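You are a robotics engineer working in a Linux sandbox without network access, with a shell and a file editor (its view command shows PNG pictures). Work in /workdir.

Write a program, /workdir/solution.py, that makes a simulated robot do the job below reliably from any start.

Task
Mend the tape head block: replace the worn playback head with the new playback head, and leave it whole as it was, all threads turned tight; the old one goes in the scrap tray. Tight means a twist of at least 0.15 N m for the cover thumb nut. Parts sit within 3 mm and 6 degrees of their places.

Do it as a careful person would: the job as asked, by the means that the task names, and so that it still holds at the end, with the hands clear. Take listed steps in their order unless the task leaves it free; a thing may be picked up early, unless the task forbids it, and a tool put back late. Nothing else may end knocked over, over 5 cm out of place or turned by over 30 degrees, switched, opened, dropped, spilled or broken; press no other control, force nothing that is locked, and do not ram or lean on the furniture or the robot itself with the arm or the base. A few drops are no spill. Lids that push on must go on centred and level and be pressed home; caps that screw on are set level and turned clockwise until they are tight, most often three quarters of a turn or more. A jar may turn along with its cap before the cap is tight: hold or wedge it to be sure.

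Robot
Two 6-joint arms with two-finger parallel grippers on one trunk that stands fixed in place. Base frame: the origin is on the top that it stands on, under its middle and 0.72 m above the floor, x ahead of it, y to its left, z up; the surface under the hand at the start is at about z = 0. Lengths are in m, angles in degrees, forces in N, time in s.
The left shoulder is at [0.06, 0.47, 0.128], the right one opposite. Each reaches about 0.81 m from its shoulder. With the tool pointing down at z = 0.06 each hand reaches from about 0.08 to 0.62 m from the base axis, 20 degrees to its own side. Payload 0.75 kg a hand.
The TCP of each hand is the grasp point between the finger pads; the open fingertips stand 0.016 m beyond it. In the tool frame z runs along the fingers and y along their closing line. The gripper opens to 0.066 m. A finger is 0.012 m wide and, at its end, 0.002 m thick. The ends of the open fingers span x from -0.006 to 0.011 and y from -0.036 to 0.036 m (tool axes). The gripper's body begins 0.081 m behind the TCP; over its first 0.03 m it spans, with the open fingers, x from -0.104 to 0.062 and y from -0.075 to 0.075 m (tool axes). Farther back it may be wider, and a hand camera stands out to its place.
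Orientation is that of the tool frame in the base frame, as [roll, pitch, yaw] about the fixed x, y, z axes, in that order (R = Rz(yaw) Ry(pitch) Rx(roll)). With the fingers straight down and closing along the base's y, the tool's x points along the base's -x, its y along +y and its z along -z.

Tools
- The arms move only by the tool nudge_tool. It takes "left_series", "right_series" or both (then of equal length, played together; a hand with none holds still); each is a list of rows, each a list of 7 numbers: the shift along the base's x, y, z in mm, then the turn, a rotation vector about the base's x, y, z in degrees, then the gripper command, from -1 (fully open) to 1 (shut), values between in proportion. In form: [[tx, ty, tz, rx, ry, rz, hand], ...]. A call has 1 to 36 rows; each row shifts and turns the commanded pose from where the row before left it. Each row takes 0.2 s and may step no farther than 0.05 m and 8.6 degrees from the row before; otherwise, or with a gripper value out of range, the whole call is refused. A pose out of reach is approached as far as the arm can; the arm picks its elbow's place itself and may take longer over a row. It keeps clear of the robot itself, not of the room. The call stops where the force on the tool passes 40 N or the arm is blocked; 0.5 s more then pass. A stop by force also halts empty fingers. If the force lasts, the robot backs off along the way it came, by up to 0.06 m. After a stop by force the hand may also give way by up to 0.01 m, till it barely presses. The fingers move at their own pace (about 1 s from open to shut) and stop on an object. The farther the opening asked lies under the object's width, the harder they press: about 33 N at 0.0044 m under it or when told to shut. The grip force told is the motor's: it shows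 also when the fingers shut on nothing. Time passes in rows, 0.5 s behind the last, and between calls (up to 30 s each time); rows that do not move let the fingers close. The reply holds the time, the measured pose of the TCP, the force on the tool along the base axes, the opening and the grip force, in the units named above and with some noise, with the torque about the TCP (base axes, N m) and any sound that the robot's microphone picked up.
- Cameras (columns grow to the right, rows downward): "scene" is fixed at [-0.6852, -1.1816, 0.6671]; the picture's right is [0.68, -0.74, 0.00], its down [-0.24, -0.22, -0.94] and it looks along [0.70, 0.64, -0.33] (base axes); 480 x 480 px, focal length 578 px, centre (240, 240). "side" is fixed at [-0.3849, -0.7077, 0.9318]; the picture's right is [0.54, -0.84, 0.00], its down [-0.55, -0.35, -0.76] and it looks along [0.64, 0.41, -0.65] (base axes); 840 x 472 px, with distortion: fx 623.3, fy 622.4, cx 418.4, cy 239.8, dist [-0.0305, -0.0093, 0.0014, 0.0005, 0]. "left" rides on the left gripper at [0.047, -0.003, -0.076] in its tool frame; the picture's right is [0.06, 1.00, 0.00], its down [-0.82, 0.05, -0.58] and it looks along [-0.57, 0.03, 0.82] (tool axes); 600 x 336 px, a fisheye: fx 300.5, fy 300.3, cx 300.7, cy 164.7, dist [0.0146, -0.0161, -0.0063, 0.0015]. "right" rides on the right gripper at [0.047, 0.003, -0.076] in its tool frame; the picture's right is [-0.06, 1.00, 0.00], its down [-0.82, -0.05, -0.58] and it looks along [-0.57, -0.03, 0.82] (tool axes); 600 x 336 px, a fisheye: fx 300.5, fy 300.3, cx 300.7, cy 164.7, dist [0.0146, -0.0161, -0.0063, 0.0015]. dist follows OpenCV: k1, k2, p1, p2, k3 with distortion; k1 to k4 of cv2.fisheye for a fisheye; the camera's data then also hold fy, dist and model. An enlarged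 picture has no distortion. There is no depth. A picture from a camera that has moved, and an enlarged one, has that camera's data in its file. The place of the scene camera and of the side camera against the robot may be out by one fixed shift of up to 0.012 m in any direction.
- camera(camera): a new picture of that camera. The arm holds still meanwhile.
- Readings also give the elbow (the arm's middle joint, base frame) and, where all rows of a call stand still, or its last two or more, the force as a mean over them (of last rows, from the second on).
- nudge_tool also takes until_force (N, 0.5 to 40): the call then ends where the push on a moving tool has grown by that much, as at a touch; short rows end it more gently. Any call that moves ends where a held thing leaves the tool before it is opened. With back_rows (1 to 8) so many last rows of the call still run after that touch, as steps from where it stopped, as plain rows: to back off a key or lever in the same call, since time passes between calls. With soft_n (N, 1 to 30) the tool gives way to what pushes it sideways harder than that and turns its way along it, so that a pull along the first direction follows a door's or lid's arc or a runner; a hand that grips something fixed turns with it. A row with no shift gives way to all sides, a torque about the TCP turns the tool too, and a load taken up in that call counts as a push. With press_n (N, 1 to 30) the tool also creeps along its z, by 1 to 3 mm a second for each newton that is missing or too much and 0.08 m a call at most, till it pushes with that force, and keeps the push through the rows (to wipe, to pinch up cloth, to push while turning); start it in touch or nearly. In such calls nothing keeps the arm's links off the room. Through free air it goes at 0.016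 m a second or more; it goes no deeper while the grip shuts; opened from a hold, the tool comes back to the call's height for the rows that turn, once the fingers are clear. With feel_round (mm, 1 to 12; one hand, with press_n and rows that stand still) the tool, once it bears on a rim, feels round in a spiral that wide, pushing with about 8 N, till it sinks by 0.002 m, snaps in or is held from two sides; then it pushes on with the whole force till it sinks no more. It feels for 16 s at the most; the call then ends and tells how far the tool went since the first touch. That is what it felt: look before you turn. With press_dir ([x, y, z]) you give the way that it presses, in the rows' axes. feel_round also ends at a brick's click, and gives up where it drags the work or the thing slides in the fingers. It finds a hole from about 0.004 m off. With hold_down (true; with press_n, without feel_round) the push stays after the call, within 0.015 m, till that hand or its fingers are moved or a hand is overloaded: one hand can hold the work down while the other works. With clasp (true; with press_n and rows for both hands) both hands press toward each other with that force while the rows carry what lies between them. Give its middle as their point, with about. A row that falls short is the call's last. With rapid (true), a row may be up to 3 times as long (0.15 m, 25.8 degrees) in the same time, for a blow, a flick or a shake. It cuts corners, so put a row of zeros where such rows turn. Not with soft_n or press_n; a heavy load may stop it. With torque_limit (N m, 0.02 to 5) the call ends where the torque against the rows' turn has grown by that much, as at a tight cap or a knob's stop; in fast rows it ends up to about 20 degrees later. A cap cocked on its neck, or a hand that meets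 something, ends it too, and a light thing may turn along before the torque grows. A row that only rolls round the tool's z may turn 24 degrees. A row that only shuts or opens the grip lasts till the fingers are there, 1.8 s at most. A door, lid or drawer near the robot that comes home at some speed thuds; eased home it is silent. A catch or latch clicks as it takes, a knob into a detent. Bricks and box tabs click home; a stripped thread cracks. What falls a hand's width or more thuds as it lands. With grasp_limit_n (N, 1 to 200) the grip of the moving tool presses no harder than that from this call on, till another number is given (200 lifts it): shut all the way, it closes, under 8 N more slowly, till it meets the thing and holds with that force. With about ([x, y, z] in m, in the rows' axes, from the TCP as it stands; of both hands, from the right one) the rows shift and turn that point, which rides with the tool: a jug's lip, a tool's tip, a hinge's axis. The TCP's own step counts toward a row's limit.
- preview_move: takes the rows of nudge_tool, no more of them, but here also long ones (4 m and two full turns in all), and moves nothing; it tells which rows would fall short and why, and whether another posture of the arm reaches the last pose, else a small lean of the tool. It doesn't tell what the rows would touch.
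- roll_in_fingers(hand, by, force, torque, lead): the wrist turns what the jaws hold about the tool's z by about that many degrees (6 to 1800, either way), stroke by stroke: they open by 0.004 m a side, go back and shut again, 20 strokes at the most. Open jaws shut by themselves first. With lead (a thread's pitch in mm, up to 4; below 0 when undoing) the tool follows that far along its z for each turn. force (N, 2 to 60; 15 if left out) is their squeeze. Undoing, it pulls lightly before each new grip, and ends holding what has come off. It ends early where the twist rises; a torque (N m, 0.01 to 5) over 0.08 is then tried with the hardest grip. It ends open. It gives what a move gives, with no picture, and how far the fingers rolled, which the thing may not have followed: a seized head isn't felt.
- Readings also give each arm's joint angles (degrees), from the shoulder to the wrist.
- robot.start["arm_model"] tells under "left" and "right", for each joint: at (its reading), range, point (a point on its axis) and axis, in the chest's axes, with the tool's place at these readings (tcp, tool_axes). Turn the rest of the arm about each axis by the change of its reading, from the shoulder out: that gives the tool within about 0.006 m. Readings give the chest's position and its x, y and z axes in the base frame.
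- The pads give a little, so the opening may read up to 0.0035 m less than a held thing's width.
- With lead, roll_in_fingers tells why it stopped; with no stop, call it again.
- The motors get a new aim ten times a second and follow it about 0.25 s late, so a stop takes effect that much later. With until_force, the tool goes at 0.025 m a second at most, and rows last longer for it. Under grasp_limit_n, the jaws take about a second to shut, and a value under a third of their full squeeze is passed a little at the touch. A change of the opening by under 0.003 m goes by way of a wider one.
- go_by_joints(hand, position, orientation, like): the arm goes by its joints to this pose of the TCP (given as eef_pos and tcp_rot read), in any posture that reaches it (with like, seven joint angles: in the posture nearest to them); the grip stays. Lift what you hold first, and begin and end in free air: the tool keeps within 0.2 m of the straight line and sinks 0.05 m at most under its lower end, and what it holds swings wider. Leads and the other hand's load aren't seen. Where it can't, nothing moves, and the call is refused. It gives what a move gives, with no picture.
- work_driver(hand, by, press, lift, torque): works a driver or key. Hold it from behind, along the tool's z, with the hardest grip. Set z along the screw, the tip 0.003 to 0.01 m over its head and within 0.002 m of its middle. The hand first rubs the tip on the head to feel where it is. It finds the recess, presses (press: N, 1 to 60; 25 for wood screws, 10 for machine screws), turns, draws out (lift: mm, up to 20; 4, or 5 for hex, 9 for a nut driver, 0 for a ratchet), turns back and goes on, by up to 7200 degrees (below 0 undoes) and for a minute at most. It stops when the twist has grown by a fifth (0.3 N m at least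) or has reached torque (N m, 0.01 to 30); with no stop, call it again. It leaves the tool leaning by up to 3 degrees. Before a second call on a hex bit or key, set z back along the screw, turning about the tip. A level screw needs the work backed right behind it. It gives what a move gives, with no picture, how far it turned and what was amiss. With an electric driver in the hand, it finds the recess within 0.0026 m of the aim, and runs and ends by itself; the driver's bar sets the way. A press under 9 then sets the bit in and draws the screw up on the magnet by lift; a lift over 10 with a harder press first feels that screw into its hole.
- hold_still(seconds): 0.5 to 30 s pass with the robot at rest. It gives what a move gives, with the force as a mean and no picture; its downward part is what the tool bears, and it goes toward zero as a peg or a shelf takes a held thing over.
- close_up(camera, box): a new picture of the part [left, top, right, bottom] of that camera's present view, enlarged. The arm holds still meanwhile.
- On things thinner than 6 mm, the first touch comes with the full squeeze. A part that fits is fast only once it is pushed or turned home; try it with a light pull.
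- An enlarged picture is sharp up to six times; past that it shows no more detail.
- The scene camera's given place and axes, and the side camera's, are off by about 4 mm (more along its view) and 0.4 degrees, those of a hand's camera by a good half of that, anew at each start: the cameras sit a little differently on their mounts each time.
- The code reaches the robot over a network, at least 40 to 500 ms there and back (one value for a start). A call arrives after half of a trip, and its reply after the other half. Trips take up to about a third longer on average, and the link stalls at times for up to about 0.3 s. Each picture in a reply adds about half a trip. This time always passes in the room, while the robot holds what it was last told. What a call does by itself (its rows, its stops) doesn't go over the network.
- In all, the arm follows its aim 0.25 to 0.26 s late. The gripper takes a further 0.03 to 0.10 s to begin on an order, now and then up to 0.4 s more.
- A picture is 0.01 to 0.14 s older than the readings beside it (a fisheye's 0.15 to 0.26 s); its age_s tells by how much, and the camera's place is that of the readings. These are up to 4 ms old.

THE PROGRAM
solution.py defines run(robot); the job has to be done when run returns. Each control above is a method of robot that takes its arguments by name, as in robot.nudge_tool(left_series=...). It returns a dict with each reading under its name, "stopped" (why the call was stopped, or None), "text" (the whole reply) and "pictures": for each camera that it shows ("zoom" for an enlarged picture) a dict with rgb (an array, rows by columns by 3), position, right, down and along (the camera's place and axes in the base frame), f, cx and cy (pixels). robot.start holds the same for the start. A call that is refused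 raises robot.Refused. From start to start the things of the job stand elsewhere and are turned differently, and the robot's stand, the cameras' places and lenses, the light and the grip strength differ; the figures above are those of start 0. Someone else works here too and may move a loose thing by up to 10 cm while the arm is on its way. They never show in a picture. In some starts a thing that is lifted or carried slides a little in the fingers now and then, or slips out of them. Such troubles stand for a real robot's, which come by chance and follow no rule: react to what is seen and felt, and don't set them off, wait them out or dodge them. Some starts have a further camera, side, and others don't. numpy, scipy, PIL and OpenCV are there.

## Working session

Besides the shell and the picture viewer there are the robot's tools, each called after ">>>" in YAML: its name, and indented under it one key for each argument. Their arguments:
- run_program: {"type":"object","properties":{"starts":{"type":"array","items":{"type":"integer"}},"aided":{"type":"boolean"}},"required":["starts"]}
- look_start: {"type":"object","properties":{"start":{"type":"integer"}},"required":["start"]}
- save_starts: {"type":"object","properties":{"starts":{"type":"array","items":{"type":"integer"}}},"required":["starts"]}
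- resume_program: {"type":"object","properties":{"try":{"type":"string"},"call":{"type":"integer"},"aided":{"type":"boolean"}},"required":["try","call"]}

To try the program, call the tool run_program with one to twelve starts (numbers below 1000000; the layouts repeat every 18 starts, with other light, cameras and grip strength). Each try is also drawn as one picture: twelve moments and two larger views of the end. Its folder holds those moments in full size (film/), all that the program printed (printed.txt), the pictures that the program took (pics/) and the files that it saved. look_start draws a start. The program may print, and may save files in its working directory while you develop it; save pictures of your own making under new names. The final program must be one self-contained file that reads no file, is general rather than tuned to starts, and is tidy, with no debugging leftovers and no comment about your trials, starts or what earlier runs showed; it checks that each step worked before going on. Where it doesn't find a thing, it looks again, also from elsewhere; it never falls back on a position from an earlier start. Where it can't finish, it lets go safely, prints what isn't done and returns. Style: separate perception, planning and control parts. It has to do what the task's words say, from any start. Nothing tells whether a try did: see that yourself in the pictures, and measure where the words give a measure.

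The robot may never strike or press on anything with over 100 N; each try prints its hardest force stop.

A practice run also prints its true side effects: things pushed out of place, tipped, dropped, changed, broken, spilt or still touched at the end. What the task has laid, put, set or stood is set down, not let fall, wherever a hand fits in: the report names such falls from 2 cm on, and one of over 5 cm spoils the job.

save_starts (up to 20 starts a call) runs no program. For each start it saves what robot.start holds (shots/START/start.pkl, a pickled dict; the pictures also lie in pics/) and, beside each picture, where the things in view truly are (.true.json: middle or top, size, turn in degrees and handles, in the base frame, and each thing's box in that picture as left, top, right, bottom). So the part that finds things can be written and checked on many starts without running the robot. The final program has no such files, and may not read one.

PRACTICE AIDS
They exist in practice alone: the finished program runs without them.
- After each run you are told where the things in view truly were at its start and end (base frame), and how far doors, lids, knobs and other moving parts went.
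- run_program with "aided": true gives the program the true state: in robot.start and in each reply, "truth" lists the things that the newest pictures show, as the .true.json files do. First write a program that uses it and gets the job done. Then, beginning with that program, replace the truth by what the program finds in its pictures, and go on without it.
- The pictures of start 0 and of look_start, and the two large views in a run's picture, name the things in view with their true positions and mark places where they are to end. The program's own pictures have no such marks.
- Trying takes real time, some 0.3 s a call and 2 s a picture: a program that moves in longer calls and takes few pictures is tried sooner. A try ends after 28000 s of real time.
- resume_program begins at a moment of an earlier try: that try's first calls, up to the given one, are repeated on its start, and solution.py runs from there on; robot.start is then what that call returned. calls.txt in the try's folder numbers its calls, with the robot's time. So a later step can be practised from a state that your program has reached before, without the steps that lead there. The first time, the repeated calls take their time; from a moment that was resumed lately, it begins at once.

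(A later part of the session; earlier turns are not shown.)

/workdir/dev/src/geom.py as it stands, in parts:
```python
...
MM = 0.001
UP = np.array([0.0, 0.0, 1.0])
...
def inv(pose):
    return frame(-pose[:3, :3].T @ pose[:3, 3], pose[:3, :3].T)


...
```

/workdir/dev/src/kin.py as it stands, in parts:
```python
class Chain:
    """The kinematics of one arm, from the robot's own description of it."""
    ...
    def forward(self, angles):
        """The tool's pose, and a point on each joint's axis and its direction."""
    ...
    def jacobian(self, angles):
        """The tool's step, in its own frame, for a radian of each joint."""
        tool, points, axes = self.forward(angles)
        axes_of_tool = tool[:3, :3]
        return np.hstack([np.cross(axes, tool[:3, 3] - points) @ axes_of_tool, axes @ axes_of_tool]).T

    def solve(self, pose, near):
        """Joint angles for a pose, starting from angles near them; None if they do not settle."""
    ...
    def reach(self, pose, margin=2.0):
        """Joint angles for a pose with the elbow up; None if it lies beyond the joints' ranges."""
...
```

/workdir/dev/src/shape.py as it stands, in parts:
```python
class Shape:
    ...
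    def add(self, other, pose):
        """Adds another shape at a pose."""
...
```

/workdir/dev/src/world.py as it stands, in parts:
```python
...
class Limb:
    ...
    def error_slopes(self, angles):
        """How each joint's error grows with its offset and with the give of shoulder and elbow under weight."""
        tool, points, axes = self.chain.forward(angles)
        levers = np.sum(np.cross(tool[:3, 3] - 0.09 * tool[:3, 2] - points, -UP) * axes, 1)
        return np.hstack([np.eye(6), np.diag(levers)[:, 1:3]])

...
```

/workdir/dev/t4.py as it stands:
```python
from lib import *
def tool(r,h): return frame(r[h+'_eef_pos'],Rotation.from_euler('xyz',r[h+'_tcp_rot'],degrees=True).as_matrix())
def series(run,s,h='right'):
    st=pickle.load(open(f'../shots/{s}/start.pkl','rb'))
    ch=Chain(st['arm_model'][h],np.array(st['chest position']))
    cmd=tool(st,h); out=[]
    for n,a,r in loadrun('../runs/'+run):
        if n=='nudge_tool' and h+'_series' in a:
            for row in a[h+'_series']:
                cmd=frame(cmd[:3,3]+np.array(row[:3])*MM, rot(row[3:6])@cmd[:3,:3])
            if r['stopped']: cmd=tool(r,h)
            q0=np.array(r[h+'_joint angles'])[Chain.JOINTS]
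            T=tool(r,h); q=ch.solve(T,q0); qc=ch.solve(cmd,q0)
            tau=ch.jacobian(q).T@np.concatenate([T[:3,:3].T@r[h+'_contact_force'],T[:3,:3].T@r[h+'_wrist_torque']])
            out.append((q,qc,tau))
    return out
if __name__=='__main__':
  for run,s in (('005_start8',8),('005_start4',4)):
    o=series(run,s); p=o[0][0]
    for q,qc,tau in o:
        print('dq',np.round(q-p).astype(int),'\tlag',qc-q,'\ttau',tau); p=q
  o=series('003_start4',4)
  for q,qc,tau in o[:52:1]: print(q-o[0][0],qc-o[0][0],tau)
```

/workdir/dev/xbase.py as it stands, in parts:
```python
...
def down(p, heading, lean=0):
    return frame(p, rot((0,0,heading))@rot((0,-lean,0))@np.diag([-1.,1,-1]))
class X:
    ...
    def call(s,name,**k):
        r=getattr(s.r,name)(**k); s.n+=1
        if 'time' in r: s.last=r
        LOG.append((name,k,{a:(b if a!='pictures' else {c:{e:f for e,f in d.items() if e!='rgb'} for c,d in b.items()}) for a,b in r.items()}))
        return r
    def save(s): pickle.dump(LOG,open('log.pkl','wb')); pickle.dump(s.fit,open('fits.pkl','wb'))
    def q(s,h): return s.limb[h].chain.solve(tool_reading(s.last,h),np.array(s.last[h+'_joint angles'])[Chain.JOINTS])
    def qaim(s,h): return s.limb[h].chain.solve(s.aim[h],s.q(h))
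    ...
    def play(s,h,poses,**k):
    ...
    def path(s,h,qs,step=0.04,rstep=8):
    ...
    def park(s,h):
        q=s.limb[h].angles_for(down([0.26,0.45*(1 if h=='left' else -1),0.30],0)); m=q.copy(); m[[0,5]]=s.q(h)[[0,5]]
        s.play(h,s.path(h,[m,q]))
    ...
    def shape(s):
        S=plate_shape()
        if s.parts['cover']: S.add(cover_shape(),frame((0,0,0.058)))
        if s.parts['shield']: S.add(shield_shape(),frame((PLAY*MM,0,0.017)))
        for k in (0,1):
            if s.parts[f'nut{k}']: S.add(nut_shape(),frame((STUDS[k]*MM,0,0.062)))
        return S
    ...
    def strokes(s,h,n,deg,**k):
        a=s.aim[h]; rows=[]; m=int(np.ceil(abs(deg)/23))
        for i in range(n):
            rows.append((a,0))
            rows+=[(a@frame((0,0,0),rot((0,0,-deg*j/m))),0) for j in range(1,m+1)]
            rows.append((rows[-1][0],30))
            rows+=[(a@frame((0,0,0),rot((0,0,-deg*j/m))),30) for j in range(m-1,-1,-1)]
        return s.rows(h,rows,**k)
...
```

View /workdir/dev/m.png

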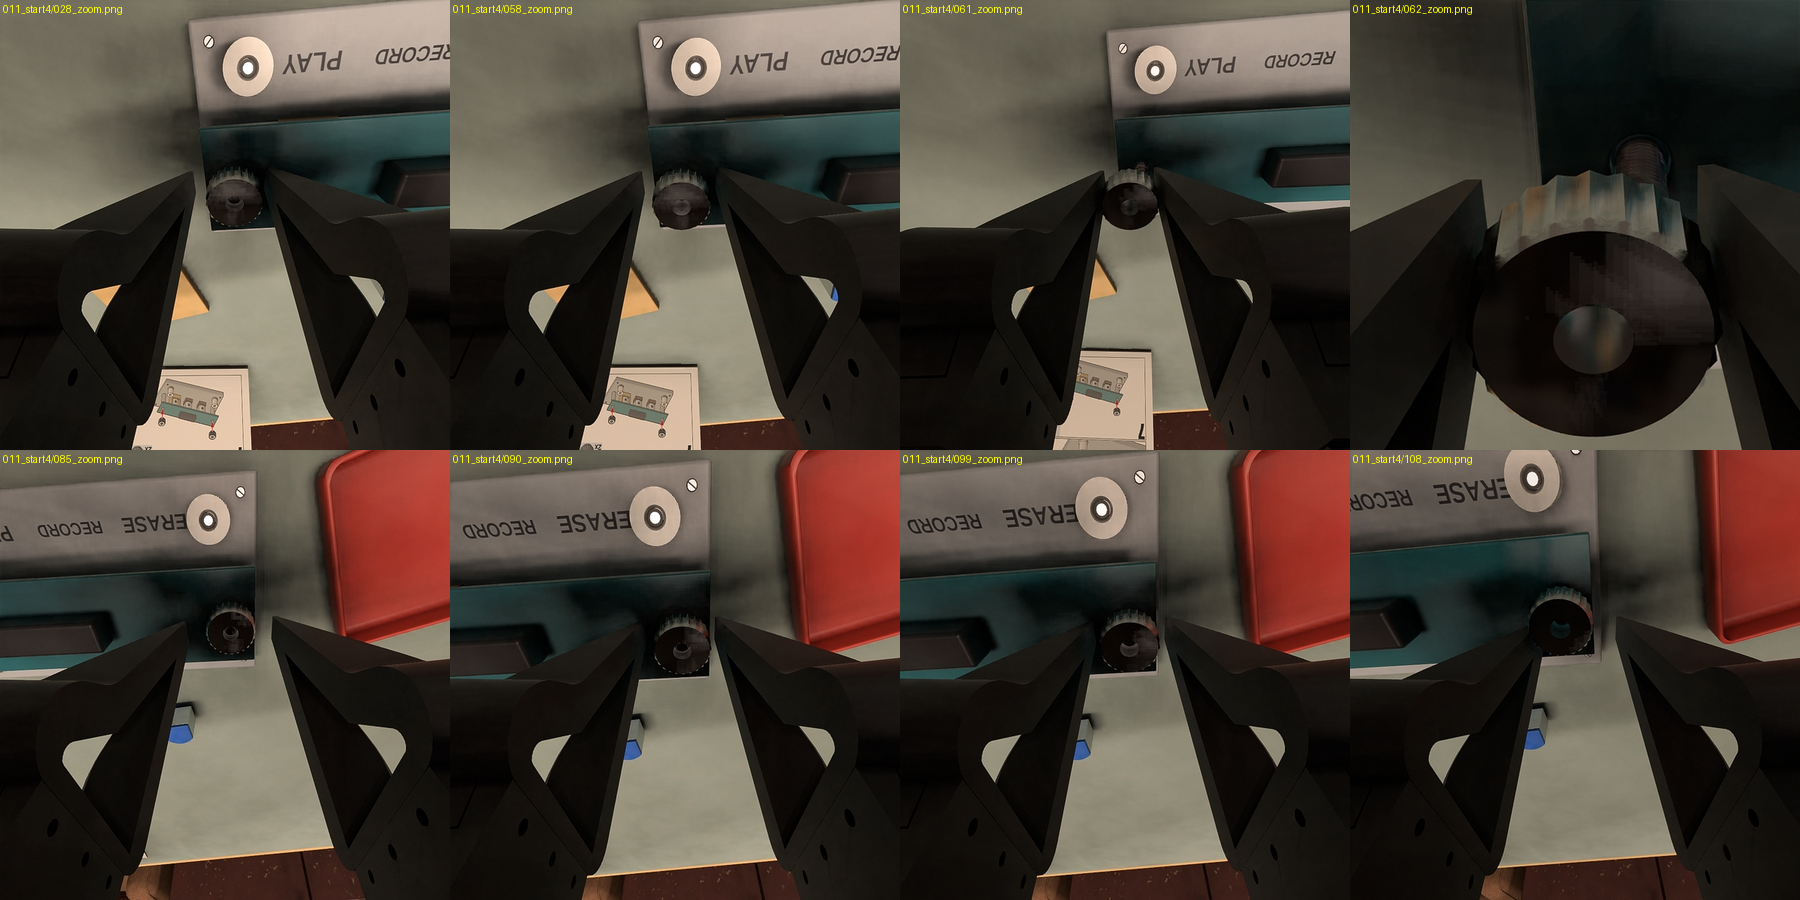

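```bash
cd /workdir; for r in 008_start4 010_start4 011_start4; do echo $r; ls -l --time-style=full-iso runs/$r/pics/*.png | awk '{print substr($7,1,10), $9}' | sed 's#runs/.*/##' | sort | tr '\n' ' '; echo; done; head -30 runs/011_start4/calls.txt | cut -c1-200; for s in 3 9 11 16 4; do ls -l --time-style=full-iso runs/004_start$s/pics/*.png | awk '{print substr($7,1,10)}' | sort | sed -n '1p;$p' | tr '\n' ' '; echo; done
```

```text
008_start4
00:00:00.0 000_left.png 00:00:00.0 000_right.png 00:00:00.0 000_scene.png 00:00:00.0 000_side.png 00:00:00.0 005_zoom.png 00:00:00.0 008_zoom.png 00:00:00.0 010_zoom.png 00:00:00.0 018_zoom.png 00:00:00.0 026_zoom.png 00:00:00.0 028_zoom.png 00:00:00.0 031_zoom.png 00:00:00.0 033_zoom.png 
010_start4
00:00:00.0 000_left.png 00:00:00.0 000_right.png 00:00:00.0 000_scene.png 00:00:00.0 000_side.png 00:00:00.0 005_zoom.png 00:00:00.0 008_zoom.png 00:00:00.0 010_zoom.png 00:00:00.0 014_zoom.png 00:00:00.0 022_zoom.png 00:00:00.0 026_zoom.png 00:00:00.0 029_zoom.png 00:00:00.0 032_zoom.png 00:00:00.0 035_zoom.png 00:00:00.0 038_zoom.png 00:00:00.0 041_zoom.png 00:00:00.0 043_zoom.png 
011_start4
00:00:00.0 000_left.png 00:00:00.0 000_right.png 00:00:00.0 000_scene.png 00:00:00.0 000_side.png 00:00:00.0 005_zoom.png 00:00:00.0 008_zoom.png 00:00:00.0 011_zoom.png 00:00:00.0 015_zoom.png 00:00:00.0 023_zoom.png 00:00:00.0 028_zoom.png 00:00:00.0 038_zoom.png 00:00:00.0 048_zoom.png 00:00:00.0 058_zoom.png 00:00:00.0 061_zoom.png 00:00:00.0 062_zoom.png 00:00:00.0 074_zoom.png 00:00:00.0 078_zoom.png 00:00:00.0 085_zoom.png 00:00:00.0 090_zoom.png 00:00:00.0 099_zoom.png 00:00:00.0 108_zoom.png 00:00:00.0 116_zoom.png 00:00:00.0 120_zoom.png 00:00:00.0 121_zoom.png 00:00:00.0 130_zoom.png 00:00:00.0 133_zoom.png 00:00:00.0 140_zoom.png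 00:00:00.0 143_zoom.png 00:00:00.0 145_zoom.png 
1 4.0 s nudge_tool
2 5.7 s nudge_tool
3 9.3 s nudge_tool
4 9.6 s close_up
5 13.5 s nudge_tool
6 13.8 s close_up
7 18.7 s nudge_tool
8 19.0 s close_up
9 21.9 s nudge_tool
10 24.3 s nudge_tool
11 24.6 s close_up
12 28.1 s nudge_tool
13 30.0 s nudge_tool
14 32.0 s nudge_tool
15 34.0 s nudge_tool
16 36.0 s nudge_tool
17 36.2 s close_up
18 39.7 s nudge_tool
19 47.6 s nudge_tool
20 48.7 s nudge_tool
21 48.9 s close_up
22 57.0 s nudge_tool
23 57.9 s nudge_tool
24 65.5 s nudge_tool
25 66.5 s nudge_tool
26 74.2 s nudge_tool
27 75.2 s nudge_tool
28 75.5 s close_up
29 83.4 s nudge_tool
30 84.4 s nudge_tool
00:00:00.0 00:00:00.0 
00:00:00.0 00:00:00.0 
00:00:00.0 00:00:00.0 
00:00:00.0 00:00:00.0 
00:00:00.0 00:00:00.0 
```

```bash
cd /workdir/dev; cat > j1.py <<'EOF'
from lib import *
from t4 import series
for run,s in (('005_start8',8),('005_start4',4),('006_start5',5)):
    o=series(run,s)
    q=np.array([a[0] for a in o]); lag=np.array([a[1]-a[0] for a in o]); tau=np.array([a[2] for a in o])
    st=pickle.load(open(f'../shots/{s}/start.pkl','rb')); ch=Chain(st['arm_model']['right'],np.array(st['chest position']))
    G=[]
    for a in q:
        T,p,ax=ch.forward(a)
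        lev=np.sum(np.cross(T[:3,3]-p,-UP)*ax,1)
        G.append(np.column_stack([lev]+[np.sum(np.cross(T[:3,k],-UP)*ax,1) for k in range(3)]))
    G=np.array(G)
    print(run,len(q))
    for j in range(6):
        A=np.column_stack([tau[:,j],np.ones(len(q))]); x=np.linalg.lstsq(A,lag[:,j],rcond=None)[0]; r=lag[:,j]-A@x
        A2=np.column_stack([A,G[:,j,:3]]); x2=np.linalg.solve(A2.T@A2+1e-4*np.eye(5),A2.T@lag[:,j]); r2=lag[:,j]-A2@x2
        print(' j',j+1,'lag sd',lag[:,j].std().round(2),'tau sd',tau[:,j].std().round(2),'deg/Nm,const',x,'res',r.std().round(2),'| with gravity',x2,r2.std().round(2))
EOF
python j1.py; python t4.py | head -42 | cut -c1-170
```

```text
005_start8 19
 j 1 lag sd 0.42 tau sd 0.35 deg/Nm,const [-0.21 -0.15] res 0.42 | with gravity [-0.21 -0.15  0.    0.    0.  ] 0.42
 j 2 lag sd 1.04 tau sd 0.86 deg/Nm,const [-0.48 -0.68] res 0.96 | with gravity [-0.26 -4.97 10.62 -1.74 -0.05] 0.64
 j 3 lag sd 0.49 tau sd 2.12 deg/Nm,const [-0.02  0.36] res 0.49 | with gravity [-0.09 -5.35 19.89  0.54 -0.29] 0.26
 j 4 lag sd 0.6 tau sd 0.19 deg/Nm,const [-0.71 -0.01] res 0.58 | with gravity [ 0.07 -0.    7.87 -0.78  0.42] 0.11
 j 5 lag sd 0.71 tau sd 1.36 deg/Nm,const [-0.13 -0.82] res 0.69 | with gravity [ -0.03  -0.92 -12.9   -0.83   0.48] 0.19
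 j 6 lag sd 0.58 tau sd 0.03 deg/Nm,const [-11.29  -0.07] res 0.51 | with gravity [ -9.41  -0.1    0.   -18.04   3.96] 0.38
005_start4 19
 j 1 lag sd 0.42 tau sd 0.18 deg/Nm,const [-0.63 -0.11] res 0.41 | with gravity [-0.63 -0.11  0.    0.    0.  ] 0.41
 j 2 lag sd 1.28 tau sd 0.9 deg/Nm,const [-0.31 -0.92] res 1.25 | with gravity [-0.13 -6.33 12.93 -2.26 -0.37] 0.72
 j 3 lag sd 0.93 tau sd 2.35 deg/Nm,const [-0.08  0.59] res 0.91 | with gravity [-0.06  3.04 -8.21  1.04  0.05] 0.44
 j 4 lag sd 0.64 tau sd 0.09 deg/Nm,const [-0.35  0.07] res 0.64 | with gravity [-0.04  0.07  2.95 -0.95  0.24] 0.07
 j 5 lag sd 1.03 tau sd 1.56 deg/Nm,const [-0.01 -0.9 ] res 1.03 | with gravity [ 0.02 -1.01 -4.43 -1.32  0.22] 0.27
 j 6 lag sd 0.51 tau sd 0.02 deg/Nm,const [-3.24 -0.23] res 0.51 | with gravity [ -5.18  -0.19   0.   -18.36   4.24] 0.33
006_start5 61
 j 1 lag sd 0.14 tau sd 0.22 deg/Nm,const [-0.17  0.24] res 0.13 | with gravity [-0.17  0.24  0.    0.    0.  ] 0.13
 j 2 lag sd 0.94 tau sd 0.54 deg/Nm,const [0.27 0.05] res 0.92 | with gravity [ 0.29  2.24 -2.6   3.03  2.63] 0.87
 j 3 lag sd 0.79 tau sd 1.84 deg/Nm,const [-0.22 -0.47] res 0.68 | with gravity [-0.22 -5.44 19.99  0.66 -0.99] 0.28
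 j 4 lag sd 0.28 tau sd 0.14 deg/Nm,const [-1.15 -0.59] res 0.23 | with gravity [-1.09 -0.06  2.59 -0.48  1.04] 0.14
 j 5 lag sd 1.04 tau sd 1.13 deg/Nm,const [ 0.18 -0.14] res 1.03 | with gravity [ 0.27 -1.43 -9.35 -1.38  0.98] 0.18
 j 6 lag sd 0.24 tau sd 0.03 deg/Nm,const [-3.06  0.33] res 0.22 | with gravity [-2.    0.36  0.   -1.76 -4.73] 0.18
dq [0 0 0 0 0 0] 	lag [-0.01 -0.01 -0.01 -0.    0.02 -0.01] 	tau [-0.24 -0.22 -0.19 -0.13  0.07 -0.02]
dq [-31 -24  22   0   1 -31] 	lag [-0.58 -0.44  0.51 -0.11 -0.15 -0.51] 	tau [-0.05 -0.04 -1.72 -0.08 -1.11  0.04]
dq [ 70  36 -17   0 -18  -6] 	lag [ 0.4   0.33 -0.26 -0.6  -0.38  0.14] 	tau [0.07 0.81 2.72 0.05 1.43 0.04]
dq [  7  20 -28  -1   9 156] 	lag [-0.27 -0.62  0.77  0.75 -1.56  0.21] 	tau [-0.72  1.23  3.19 -0.33  2.21 -0.04]
dq [ -2  -5  24   0 -17  -1] 	lag [-0.7  -2.42  0.76  0.78 -1.3  -0.57] 	tau [-0.21 -0.04 -2.52 -0.15 -1.79  0.01]
dq [  8  -5  -4   0   9 -36] 	lag [-0.08 -2.05  0.01  0.82 -0.67 -0.55] 	tau [-0.6   1.88  1.39 -0.26 -0.04  0.02]
dq [ -4  -2  14   0 -13  -4] 	lag [-0.91 -1.63  0.5   0.75 -0.95 -1.12] 	tau [ 0.2   0.14 -2.33  0.14 -1.63  0.03]
dq [  5 -14   6   0   7 -39] 	lag [-0.49 -1.01  0.04  0.66  0.11 -0.97] 	tau [-0.56 -0.04 -2.1  -0.3  -1.59  0.02]
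dq [ -6   3   7   0 -11  -6] 	lag [-0.66  0.81 -0.34  0.57  0.07 -0.93] 	tau [ 0.51 -0.87 -0.57  0.28  0.18  0.01]
dq [ -3 -14   5   1  10 -49] 	lag [-0.3  -0.77  0.3  -0.14  0.09 -0.37] 	tau [ 0.24 -0.16 -2.36  0.19 -1.64  0.01]
dq [ -2   8   2   0 -11  -2] 	lag [-0.49  1.05 -0.18 -0.1  -0.2  -0.55] 	tau [ 0.28 -0.73 -0.75  0.17  0.05  0.  ]
dq [-12  -5  -4   1  12 -58] 	lag [ 0.07 -1.22 -0.55 -0.69 -0.08  0.47] 	tau [ 0.3   1.18  1.1   0.18 -0.18 -0.01]
dq [  4   7   2   0 -11   4] 	lag [ 0.32  0.43  0.19 -0.65 -0.45  0.84] 	tau [ 0.03 -0.99 -1.15  0.   -0.11 -0.03]
dq [-10   5 -18   0  15 -54] 	lag [ 0.49 -0.35  0.42 -0.91 -1.37  0.39] 	tau [0.09 0.63 2.48 0.08 1.28 0.03]
dq [  6   3   8   0 -11   5] 	lag [ 0.68 -0.04  0.93 -0.91 -1.6   0.95] 	tau [-0.49 -1.44 -1.59 -0.27 -0.24 -0.03]
dq [ -2  12 -29   0  18 -46] 	lag [ 0.07 -0.71  0.85 -0.46 -1.6   0.08] 	tau [-0.47  0.64  2.05 -0.15  1.29  0.03]
dq [  4  -2  18   0 -14   4] 	lag [ 0.16 -2.19  0.8  -0.42 -1.55  0.31] 	tau [ 0.03  0.05 -2.57  0.08 -1.78  0.02]
dq [  4  12 -33  -1  20 -40] 	lag [-0.07 -1.06  1.19  0.34 -1.84 -0.51] 	tau [0.2  1.43 3.45 0.19 2.45 0.05]
dq [  1  -7  26   0 -18   1] 	lag [-0.12 -2.58  1.01  0.36 -1.7  -0.25] 	tau [-0.32 -0.28 -2.74 -0.11 -1.9  -0.02]
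dq [0 0 0 0 0 0] 	lag [-0.03  0.17 -0.74  0.07  0.44 -0.02] 	tau [-0.33  0.74  2.19 -0.2   0.91 -0.03]
dq [ -9 -24  17   0   7  -9] 	lag [ 0.   -0.79  0.36  0.12  0.62 -0.17] 	tau [ 0.05  0.08 -1.59  0.01 -1.15  0.02]
dq [ 57  37 -20   0 -17  -6] 	lag [ 0.34  0.85 -1.2  -0.2   0.46 -0.21] 	tau [0.11 0.6  2.69 0.02 1.71 0.  ]
dq [  6  22 -32  -1  12 155] 	lag [-0.16 -1.24  1.87  0.75 -2.28 -0.01] 	tau [ 0.01  1.72  3.58 -0.04  2.48  0.  ]
dq [ -2  -6  25   0 -17  -1] 	lag [-0.52 -3.12  2.07  0.68 -2.41 -0.63] 	tau [ 0.19 -0.13 -2.64  0.02 -1.94 -0.03]
dq [  9  -5  -4   0   9 -36] 	lag [-0.56 -2.7   0.97  0.98 -1.29 -0.99] 	tau [-0.16  1.04 -0.51 -0.06 -0.96 -0.01]
dq [ -4  -2  15   0 -14  -5] 	lag [-0.87 -2.    0.57  1.02 -1.07 -1.02] 	tau [ 0.28  0.01 -2.68  0.1  -1.86 -0.02]
dq [  5 -14   6   0   7 -40] 	lag [-0.55 -1.52  0.44  0.85 -0.03 -0.73] 	tau [-0.18 -0.24 -2.73 -0.1  -1.93  0.02]
dq [ -5   3   6   0 -11  -6] 	lag [-0.84  0.73  0.13  0.9  -0.3  -0.87] 	tau [ 0.07 -1.31 -1.22  0.02 -0.04  0.02]
dq [ -3 -13   6   1   9 -48] 	lag [-0.39 -1.17  0.52  0.13 -0.14 -0.57] 	tau [ 0.14  0.13 -1.78  0.05 -1.42  0.02]
dq [ -2   8   2   0 -11  -2] 	lag [-0.32  0.62  0.13  0.2  -0.18 -0.55] 	tau [ 0.25 -0.86 -0.96  0.07 -0.04 -0.01]
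dq [-12  -6  -3   1  11 -57] 	lag [ 0.1  -1.21 -0.47 -0.78 -0.08  0.04] 	tau [ 0.18  1.39  0.95  0.16 -0.34  0.01]
dq [  4   7   2   0 -11   3] 	lag [ 0.42  0.7   0.11 -0.74 -0.33  0.49] 	tau [-0.15 -0.71 -0.59 -0.12  0.15 -0.05]
dq [ -9   5 -18   0  15 -54] 	lag [ 0.43 -0.22  0.01 -0.92 -0.88  0.45] 	tau [-0.01  0.78  2.74  0.05  1.48  0.02]
dq [  5   3   8   0 -11   5] 	lag [ 0.64  0.09  0.49 -0.88 -0.99  0.82] 	tau [-0.01 -0.97 -1.03  0.03 -0.11  0.  ]
dq [ -2  13 -31   0  19 -47] 	lag [ 0.07 -0.89  0.66 -0.43 -1.58  0.  ] 	tau [0.   1.33 3.17 0.01 1.93 0.02]
dq [  4  -2  18   0 -14   3] 	lag [ 0.24 -2.65  1.36 -0.42 -2.15  0.42] 	tau [-0.34 -0.23 -2.98 -0.18 -2.06 -0.04]
dq [  4  13 -37   0  22 -41] 	lag [ 0.04 -1.55  2.28  0.03 -2.47 -0.31] 	tau [ 0.06  1.67  3.41  0.07  2.53 -0.01]
dq [  1  -8  28   0 -19   1] 	lag [-0.15 -3.01  1.97  0.02 -2.36 -0.19] 	tau [-0.29 -0.51 -3.19 -0.09 -2.2  -0.01]
[0. 0. 0. 0. 0. 0.] [0. 0. 0. 0. 0. 0.] [-0.29 -0.94 -2.77 -0.15 -1.63  0.02]
[ 0.02 -0.07  0.23 -0.03 -0.06  0.02] [ 0. -0.  0.  0. -0.  0.] [-0.47 -1.18 -2.36 -0.19 -1.29  0.02]
[ 0.04 -0.06  0.25 -0.06 -0.    0.05] [-0.  0. -0.  0.  0.  0.] [-0.4  -0.74 -1.86 -0.17 -1.1  -0.01]
[ 0.02 -0.11  0.35 -0.06 -0.05 -0.17] [-0.12  0.11 -0.14 -0.    0.03 -0.12] [ 0.15 -0.19  0.05  0.1  -0.04 -0.01]Exception ignored on flushing sys.stdout:
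BrokenPipeError: [Errno 32] Broken pipe
```

```bash
cd /workdir/dev; cat > j2.py <<'EOF'
from lib import *
from t4 import series
for run,s in (('005_start8',8),('005_start4',4),('006_start5',5)):
    o=series(run,s)[1:]
    q=np.array([a[0] for a in o]); qc=np.array([a[1] for a in o]); lag=qc-q
    st=pickle.load(open(f'../shots/{s}/start.pkl','rb')); ch=Chain(st['arm_model']['right'],np.array(st['chest position']))
    print(run,st['right_tcp_rot'],st['right_eef_pos'])
    A=[];y=[]
    for i in range(1,len(q)):
        T,p,ax=ch.forward(q[i]); Ji=np.linalg.inv(ch.jacobian(q[i]))
        lev=np.sum(np.cross(T[:3,3]-0.09*T[:3,2]-p,-UP)*ax,1)
        d=q[i]-q[i-1]; sg=np.clip(d/0.3,-1,1)
        M=np.hstack([np.degrees(Ji[:,:3]@T[:3,:3].T)*MM,Ji[:,3:],np.diag(sg),np.diag(lev)[:,1:3]])
        w=np.abs(d)>0.25
        A.append(M[w]); y.append(np.column_stack([lag[i],np.arange(6),d,lev])[w])
    A=np.vstack(A); y=np.vstack(y); x=np.linalg.solve(A.T@A+1e-4*np.eye(A.shape[1]),A.T@y[:,0]); r=y[:,0]-A@x
    print(' shift',x[:3],'rot',x[3:6],'w',x[6:12],'grav',x[12:],'res',np.array([r[y[:,1]==j].std() for j in range(6)]))
    if s==4:
        for j in (1,2):
            m=y[:,1]==j; print(np.column_stack([y[m][:,[2,3]],(y[:,0]-A[:,:6]@x[:6])[m],r[m]]).T)
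EOF
python j2.py
```

```text
005_start8 [-179.7, -0.4, -179.8] [0.3194, -0.2703, 0.3054]
 shift [ 1.56  2.37 -5.22] rot [0.42 0.77 0.05] w [ 0.19  0.9   0.27 -0.01  0.16  0.21] grav [-3.69  0.43] res [0.16 0.15 0.19 0.12 0.21 0.19]
005_start4 [-179.7, -0.6, -179.9] [0.3902, -0.3848, 0.2584]
 shift [ 1.55  0.64 -5.27] rot [ 0.16  1.03 -0.04] w [ 0.13  1.05  0.46 -0.1   0.18  0.12] grav [-3.41 -0.26] res [0.11 0.18 0.25 0.06 0.2  0.13]
[[ 37.32  22.3   -6.05  -5.21  -2.38 -13.85   2.78 -13.47   8.07  -5.68   6.81   5.07   2.54  13.09  -2.15  13.15  -7.82]
 [  0.41   0.51   0.47   0.46   0.44   0.38   0.39   0.32   0.36   0.33   0.36   0.4    0.4    0.47   0.45   0.51   0.48]
 [ -0.16  -0.48  -2.97  -2.7   -2.3   -2.12  -0.08  -2.21  -0.55  -2.1   -0.32  -0.5   -0.41  -0.55  -2.67  -0.52  -2.74]
 [  0.19   0.2   -0.3   -0.09   0.24   0.22   0.19  -0.05  -0.39   0.09  -0.13  -0.19  -0.09   0.01  -0.08   0.18  -0.06]]
[[-19.95 -32.36  25.25  -3.99  15.46   5.89   6.46   5.56   1.68  -3.28   1.75 -18.09   8.28 -30.81  17.89 -36.58  28.18]
 [  0.3    0.29   0.29   0.29   0.28   0.3    0.29   0.29   0.29   0.29   0.29   0.3    0.29   0.3    0.28   0.29   0.29]
 [ -0.83  -0.42   0.83  -0.01   0.     0.2    0.18   0.62   0.54  -0.49   0.35  -0.61   0.15  -0.86   0.38  -0.52   0.54]
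 [ -0.29   0.11   0.45   0.52  -0.38  -0.18  -0.2    0.25   0.16   0.05  -0.03  -0.07  -0.23  -0.33  -0.     0.01   0.16]]
006_start5 [-179.5, -0.3, -179.9] [0.2699, -0.1076, 0.2749]
 shift [ 1.28  1.64 -6.9 ] rot [1.06 0.43 0.01] w [ 0.08  1.07  0.41  0.09  0.22 -0.  ] grav [-2.89 -0.69] res [0.07 0.2  0.17 0.1  0.24 0.18]
```

```bash
cd /workdir; sed -i "s/r=getattr(s.r,name)(\*\*k); s.n+=1/t0=time.time(); r=getattr(s.r,name)(**k); s.n+=1; WALL.append((name,time.time()-t0,r.get('time')))/; s/^LOG=\[\]/import time\nLOG=[]; WALL=[]/; s/pickle.dump(s.fit,open('fits.pkl','wb'))/pickle.dump(s.fit,open('fits.pkl','wb')); pickle.dump(WALL,open('wall.pkl','wb'))/" dev/xbase.py
cat >> dev/xbase.py <<'EOF'
    def sync(s,h,T=None):
        T=s.aim[h] if T is None else T
        r=s.call('go_by_joints',hand=h,position=[float(v) for v in T[:3,3]],orientation=[float(v) for v in Rotation.from_matrix(T[:3,:3]).as_euler('xyz',degrees=True)],like=s.last[h+'_joint angles'])
        s.aim[h]=T; return r
    def qplay(s,h,qs,**k): return s.play(h,[s.limb[h].chain.forward(q)[0] for q in qs],**k)
EOF
cat <<'EOF' | dev/xbuild.sh
def run(robot):
    x=X(robot); h='right'; L=x.limb[h]; W=np.array([0.15,1.05,0.4,0.1,0.2,0.15]); D=[]
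    def rec(tag,goal):
        q=x.q(h); e=(L.chain.forward(q)[0]-L.chain.forward(goal)[0])[:3,3]*1000
        print(f"{tag:8s} t={x.last['time']} miss",goal-q,'lag',x.qaim(h)-q,'mm',e)
    try:
        x.park('left'); x.park(h)
        t=x.last['time']; r=x.sync(h); print(r['text'][-300:],r['time']-t); rec('sync',x.qaim(h))
        for p in ((0.25,-0.2,0.13),(0.26,-0.0,0.12),(0.33,-0.33,0.12)):
            goal=L.chain.reach(down(p,0)); up=L.chain.reach(down(np.add(p,(0,0,0.03)),0))-goal
            c=np.zeros(6); c[1]=-3.5*L.error_slopes(goal)[1,6]
            x.play(h,x.path(h,[goal+up+c])); print('up',up,'c',c)
            sg=-np.sign(up)*(np.abs(up)>0.1)
            x.qplay(h,[goal+c+up*k+sg*W for k in (0.66,0.33,0)]); rec('approach',goal)
            x.qplay(h,[goal+c]); rec('centre',goal)
            x.call('hold_still',seconds=3); rec('hold',goal)
            for rep in (1,2):
                for i in range(3):
                    x.qplay(h,[goal+c+(W+a)*(-1)**j for j,a in enumerate((0.7,0.6,0.45,0.3,0.2,0.1,0.0)) for _ in range(rep)]+[goal+c]); rec(f'dither{rep}',goal)
                    if i==1: c=c+goal-x.q(h)
            x.g[h]=0.1; x.strokes(h,2,135); rec('strokes',goal)
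            for i in range(4):
                e=goal-x.q(h); x.qplay(h,[goal+c+np.sign(e)*W*(np.abs(e)>0.05)]*2+[goal+c]); rec('pulse',goal)
    finally: x.save()
EOF
```

```text
(no output)
```

>>> run_program:
  starts: [4]

```text
start 4: the program ran to its end; ended at 130 s after 48 calls; force stops 0; side effects: none; picture: runs/012_start4/film.png
truly, at the start (base frame, m): head block plate middle [0.248, -0.1, 0.037], turned -102.0 degrees; tape guide middle [0.224, -0.013, 0.032], turned -102.0 degrees; tape guide middle [0.191, -0.17, 0.032], turned -102.0 degrees; hum shield middle [0.238, -0.147, 0.037], turned -102.0 degrees; head cover middle [0.248, -0.1, 0.067], turned -102.0 degrees; erase head middle [0.258, -0.053, 0.035], turned -102.0 degrees; record head middle [0.248, -0.1, 0.035], turned -102.0 degrees; playback head middle [0.371, -0.088, 0.016], turned 86.0 degrees; cover thumb nut middle [0.266, -0.013, 0.069], turned -102.0 degrees; cover thumb nut middle [0.23, -0.186, 0.069], turned -102.0 degrees; worn playback head middle [0.238, -0.147, 0.035], turned -102.0 degrees; scrap top [0.266, 0.114, 0.004], turned -85.0 degrees; scrap tray middle [0.266, 0.114, 0.011], turned -85.0 degrees; head block leaflet middle [0.559, -0.466, 0.133], turned -104.0 degrees; spare head board middle [0.344, -0.298, 0.009], turned -85.0 degrees
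truly, at the end (base frame, m): head block plate middle [0.248, -0.1, 0.037], turned -102.0 degrees; tape guide middle [0.224, -0.013, 0.032], turned -102.0 degrees; tape guide middle [0.191, -0.17, 0.032], turned -102.0 degrees; hum shield middle [0.238, -0.147, 0.037], turned -102.0 degrees; head cover middle [0.248, -0.1, 0.067], turned -102.0 degrees; erase head middle [0.258, -0.053, 0.035], turned -102.0 degrees; record head middle [0.248, -0.1, 0.035], turned -102.0 degrees; playback head middle [0.371, -0.088, 0.016], turned 86.0 degrees; cover thumb nut middle [0.266, -0.013, 0.069], turned -102.0 degrees; cover thumb nut middle [0.23, -0.186, 0.069], turned -102.0 degrees; worn playback head middle [0.238, -0.147, 0.035], turned -102.0 degrees; scrap top [0.266, 0.114, 0.004], turned -85.0 degrees; spare head board middle [0.344, -0.298, 0.009], turned -85.0 degrees; head block leaflet middle [0.559, -0.466, 0.133], turned -104.0 degrees
7]
dither2  t=75.1 miss [-0.21  0.56 -0.88 -0.09  0.28 -0.2 ] lag [-0.28 -0.91 -1.5   0.12  0.35 -0.19] mm [-3.  -1.4  0.4]
strokes  t=83.4 miss [ 0.05  0.55  0.01 -0.15  0.02  0.76] lag [-0.01 -0.92 -0.61  0.06  0.09  0.78] mm [-0.   0.2  5. ]
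pulse    t=84.8 miss [-0.06  0.28  0.02  0.08  0.28 -0.27] lag [-0.12 -1.19 -0.6   0.29  0.34 -0.25] mm [0.2 1.1 2.6]
pulse    t=86.2 miss [ 0.08  0.25  0.03 -0.1   0.22 -0.11] lag [ 0.02 -1.22 -0.59  0.11  0.28 -0.09] mm [0.7 0.7 2.4]
pulse    t=87.6 miss [-0.03  0.23  0.07 -0.16  0.07 -0.01] lag [-0.09 -1.24 -0.55  0.05  0.14  0.01] mm [-0.5  0.8  2.4]
pulse    t=88.9 miss [ 0.03  0.25 -0.03 -0.08 -0.04  0.14] lag [-0.03 -1.22 -0.65  0.13  0.03  0.15] mm [-0.1 -0.2  2.1]
up [-0.   -1.91 -4.01 -0.    5.93  0.  ] c [ 0.   -1.06  0.    0.    0.    0.  ]
approach t=93.2 miss [ 0.13  0.32 -0.52  0.05  0.06  0.01] lag [ 0.13  0.31 -0.12  0.05 -0.14  0.01] mm [-1.9 -1.9 -0.8]
centre   t=94.2 miss [ 0.1   0.32 -0.63 -0.    0.09  0.01] lag [ 0.1  -0.75 -0.63 -0.    0.09  0.01] mm [-2.5 -1.9 -1.4]
hold     t=98.0 miss [ 0.06  0.3  -0.54 -0.    0.01 -0.04] lag [ 0.06 -0.76 -0.54 -0.    0.01 -0.04] mm [-2.4 -1.6 -1. ]
dither1  t=100.4 miss [ 0.04  0.45 -0.78  0.19  0.24  0.07] lag [ 0.04 -0.62 -0.78  0.19  0.24  0.07] mm [-2.6 -2.3 -1.4]
dither1  t=102.7 miss [-0.17  0.42 -0.83  0.14  0.23 -0.13] lag [-0.17 -0.64 -0.83  0.14  0.23 -0.13] mm [-3.5 -1.3 -1.8]
dither1  t=105.1 miss [ 0.2   0.15  0.29  0.05 -0.35  0.08] lag [ 0.02 -0.49 -0.54  0.19 -0.12 -0.05] mm [ 0.9 -0.9  2.2]
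dither2  t=108.9 miss [ 0.13 -0.24  0.45 -0.1  -0.16  0.17] lag [-0.04 -0.88 -0.39  0.05  0.07  0.04] mm [1.8 0.5 0.9]
dither2  t=112.7 miss [ 0.31 -0.28  0.3  -0.19 -0.16  0.18] lag [ 0.13 -0.92 -0.53 -0.05  0.07  0.05] mm [ 1.4 -0.4 -0. ]
dither2  t=116.4 miss [ 0.11 -0.06  0.05  0.05  0.1   0.1 ] lag [ 0.25 -0.98 -0.48 -0.    0.17  0.15] mm [ 0.9 -0.4 -0.1]
strokes  t=124.8 miss [-0.13  0.08  0.04  0.19  0.02  0.49] lag [-0.   -0.84 -0.5   0.14  0.09  0.54] mm [0.2 0.2 0.6]
pulse    t=126.2 miss [-0.12  0.07  0.04  0.15  0.15  0.02] lag [ 0.01 -0.84 -0.49  0.1   0.22  0.07] mm [0.6 0.5 0.6]
pulse    t=127.6 miss [-0.01  0.09  0.    0.1   0.08  0.15] lag [ 0.12 -0.82 -0.53  0.05  0.15  0.2 ] mm [ 0.4 -0.1  0.5]
pulse    t=129.0 miss [ 0.01  0.06  0.06  0.05 -0.03  0.19] lag [ 0.14 -0.86 -0.48 -0.    0.04  0.24] mm [ 0.3 -0.1  0.6]
pulse    t=130.3 miss [-0.02  0.08  0.02  0.05 -0.01  0.26] lag [ 0.11 -0.84 -0.51 -0.    0.06  0.31] mm [ 0.1 -0.   0.5]
```

```bash
cd /workdir; cat runs/012_start4/printed.txt | cut -c1-200 | head -34; python -c "
import pickle; w=pickle.load(open('runs/012_start4/wall.pkl','rb')); print([(n[:4],round(d,1),t) for n,d,t in w])"
```

```text
 0.0, 4.0]
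right_wrist_torque: [-0.01, 0.0, 0.01]
right_finger_gap: 0.066
right_grasp_force: 0.0
right_joint angles: [5.8, -27.4, 0.0, 102.7, 0.1, 105.4, 5.6]
right_elbow: [-0.0256, -0.4773, 0.4231]
chest position: [0.0, -0.0001, 0.128]
chest axes: [[1.0, 0.0, 0.0], [0.0, 1.0, 0.0], [0.0, 0.0, 1.0]] 1.0
sync     t=6.7 miss [-0.03 -0.64  0.09 -0.06 -0.05  0.06] lag [-0.03 -0.64  0.09 -0.06 -0.05  0.06] mm [ 1.9  0.5 -1.8]
up [-0.   -1.63 -4.11 -0.    5.74  0.  ] c [ 0.   -1.16  0.    0.    0.    0.  ]
approach t=10.7 miss [-0.05  0.16 -0.35  0.12  0.03 -0.09] lag [-0.05  0.05  0.05  0.12 -0.17 -0.09] mm [-0.9 -1.5 -0.8]
centre   t=11.7 miss [-0.02  0.11 -0.47  0.12  0.2  -0.06] lag [-0.02 -1.05 -0.47  0.12  0.2  -0.06] mm [-0.8 -1.6 -1.7]
hold     t=15.4 miss [-0.    0.14 -0.49  0.12  0.18 -0.04] lag [-0.   -1.01 -0.49  0.12  0.18 -0.04] mm [-0.8 -1.8 -1.6]
dither1  t=17.8 miss [ 0.    0.12 -0.55  0.01  0.07 -0.  ] lag [ 0.   -1.03 -0.55  0.01  0.07 -0.  ] mm [-1.5 -2.2 -2. ]
dither1  t=20.2 miss [-0.02  0.03 -0.26  0.12  0.06  0.04] lag [-0.02 -1.13 -0.26  0.12  0.06  0.04] mm [-0.4 -1.1 -1.1]
dither1  t=22.6 miss [-0.2   0.12 -0.26 -0.03  0.   -0.29] lag [-0.22 -1.01 -0.52  0.1   0.07 -0.25] mm [-1.8 -0.4 -0.6]
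dither2  t=26.4 miss [ 0.02  0.44 -0.21 -0.06 -0.15  0.04] lag [ 0.01 -0.68 -0.47  0.06 -0.08  0.08] mm [-1.  -1.3  1.5]
dither2  t=30.2 miss [ 0.09  0.27 -0.18 -0.06 -0.01 -0.09] lag [ 0.08 -0.85 -0.44  0.06  0.05 -0.05] mm [-0.3 -1.   0.7]
dither2  t=34.0 miss [-0.18 -0.16  0.17  0.03 -0.23 -0.19] lag [-0.1  -1.01 -0.27  0.1  -0.18 -0.24] mm [-0.7  0.6 -0.1]
strokes  t=42.7 miss [ 0.03 -0.09  0.13 -0.02 -0.18  0.84] lag [ 0.1  -0.94 -0.31  0.04 -0.13  0.79] mm [ 0.1 -0.   0.1]
pulse    t=44.1 miss [ 0.02 -0.04  0.1   0.09 -0.01 -0.01] lag [ 0.09 -0.89 -0.33  0.15  0.04 -0.06] mm [0.6 0.2 0.3]
pulse    t=45.5 miss [ 0.   -0.03 -0.15  0.06  0.1  -0.02] lag [ 0.08 -0.88 -0.59  0.12  0.15 -0.06] mm [-0.1 -0.5 -0.9]
pulse    t=46.9 miss [ 0.02 -0.02 -0.08  0.04 -0.12  0.01] lag [ 0.09 -0.87 -0.51  0.1  -0.07 -0.04] mm [-0.3 -0.8 -0.5]
pulse    t=48.4 miss [ 0.03 -0.05 -0.03 -0.12  0.24  0.07] lag [ 0.1  -0.9  -0.46 -0.06  0.29  0.02] mm [ 0.2  0.7 -0.4]
up [-0.   -0.35 -5.14 -0.    5.49  0.  ] c [ 0.   -1.79  0.    0.    0.    0.  ]
approach t=51.7 miss [-0.05  0.48 -0.08 -0.04 -0.31 -0.15] lag [-0.05 -0.25  0.32 -0.04 -0.51 -0.15] mm [-1.1 -1.   3.9]
centre   t=52.7 miss [-0.1   0.5  -0.32  0.05 -0.05 -0.21] lag [-0.1  -1.29 -0.32  0.05 -0.05 -0.21] mm [-1.2 -1.   2.8]
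hold     t=56.5 miss [-0.08  0.47 -0.22  0.05 -0.11 -0.19] lag [-0.08 -1.32 -0.22  0.05 -0.11 -0.19] mm [-1.  -0.9  3. ]
dither1  t=58.9 miss [-0.17  0.32 -0.64  0.08  0.14 -0.27] lag [-0.17 -1.47 -0.64  0.08  0.14 -0.27] mm [-1.9 -1.4 -0.5]
dither1  t=61.3 miss [-0.16  0.37 -0.58  0.13  0.15 -0.18] lag [-0.16 -1.41 -0.58  0.13  0.15 -0.18] mm [-1.6 -1.2  0.3]
dither1  t=63.7 miss [ 0.14  0.14 -0.17  0.    0.03  0.14] lag [-0.03 -1.27 -0.75  0.13  0.18 -0.04] mm [ 0.9 -1.   0.4]
dither2  t=67.5 miss [ 0.32  0.35 -0.41 -0.17  0.2   0.53] lag [ 0.15 -1.06 -0.99 -0.04  0.36  0.36] mm [ 1.7 -1.7  1. ]
dither2  t=71.3 miss [ 0.1  -0.06 -0.04  0.08 -0.09  0.19] lag [-0.06 -1.47 -0.62  0.21  0.06  0.02] mm [ 0.9 -0.9 -0.7]
dither2  t=75.1 miss [-0.21  0.56 -0.88 -0.09  0.28 -0.2 ] lag [-0.28 -0.91 -1.5   0.12  0.35 -0.19] mm [-3.  -1.4  0.4]
[('nudg', 3.8, 3.9), ('nudg', 1.7, 5.7), ('go_b', 1.2, 6.7), ('nudg', 2.5, 9.3), ('nudg', 1.3, 10.7), ('nudg', 0.9, 11.7), ('hold', 3.4, 15.4), ('nudg', 2.3, 17.8), ('nudg', 2.4, 20.2), ('nudg', 2.2, 22.6), ('nudg', 3.5, 26.4), ('nudg', 3.8, 30.2), ('nudg', 3.4, 34.0), ('nudg', 8.4, 42.7), ('nudg', 1.6, 44.1), ('nudg', 1.2, 45.5), ('nudg', 1.4, 46.9), ('nudg', 1.3, 48.4), ('nudg', 2.1, 50.4), ('nudg', 1.1, 51.7), ('nudg', 0.8, 52.7), ('hold', 2.8, 56.5), ('nudg', 1.7, 58.9), ('nudg', 1.3, 61.3), ('nudg', 1.3, 63.7), ('nudg', 3.1, 67.5), ('nudg', 2.9, 71.3), ('nudg', 2.6, 75.1), ('nudg', 5.7, 83.4), ('nudg', 1.5, 84.8), ('nudg', 1.2, 86.2), ('nudg', 1.3, 87.6), ('nudg', 1.3, 88.9), ('nudg', 2.9, 91.8), ('nudg', 1.3, 93.2), ('nudg', 0.9, 94.2), ('hold', 3.4, 98.0), ('nudg', 1.8, 100.4), ('nudg', 1.6, 102.7), ('nudg', 1.2, 105.1), ('nudg', 1.9, 108.9), ('nudg', 3.7, 112.7), ('nudg', 3.6, 116.4), ('nudg', 7.9, 124.8), ('nudg', 1.6, 126.2), ('nudg',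 1.2, 127.6), ('nudg', 1.5, 129.0), ('nudg', 1.2, 130.3)]
```

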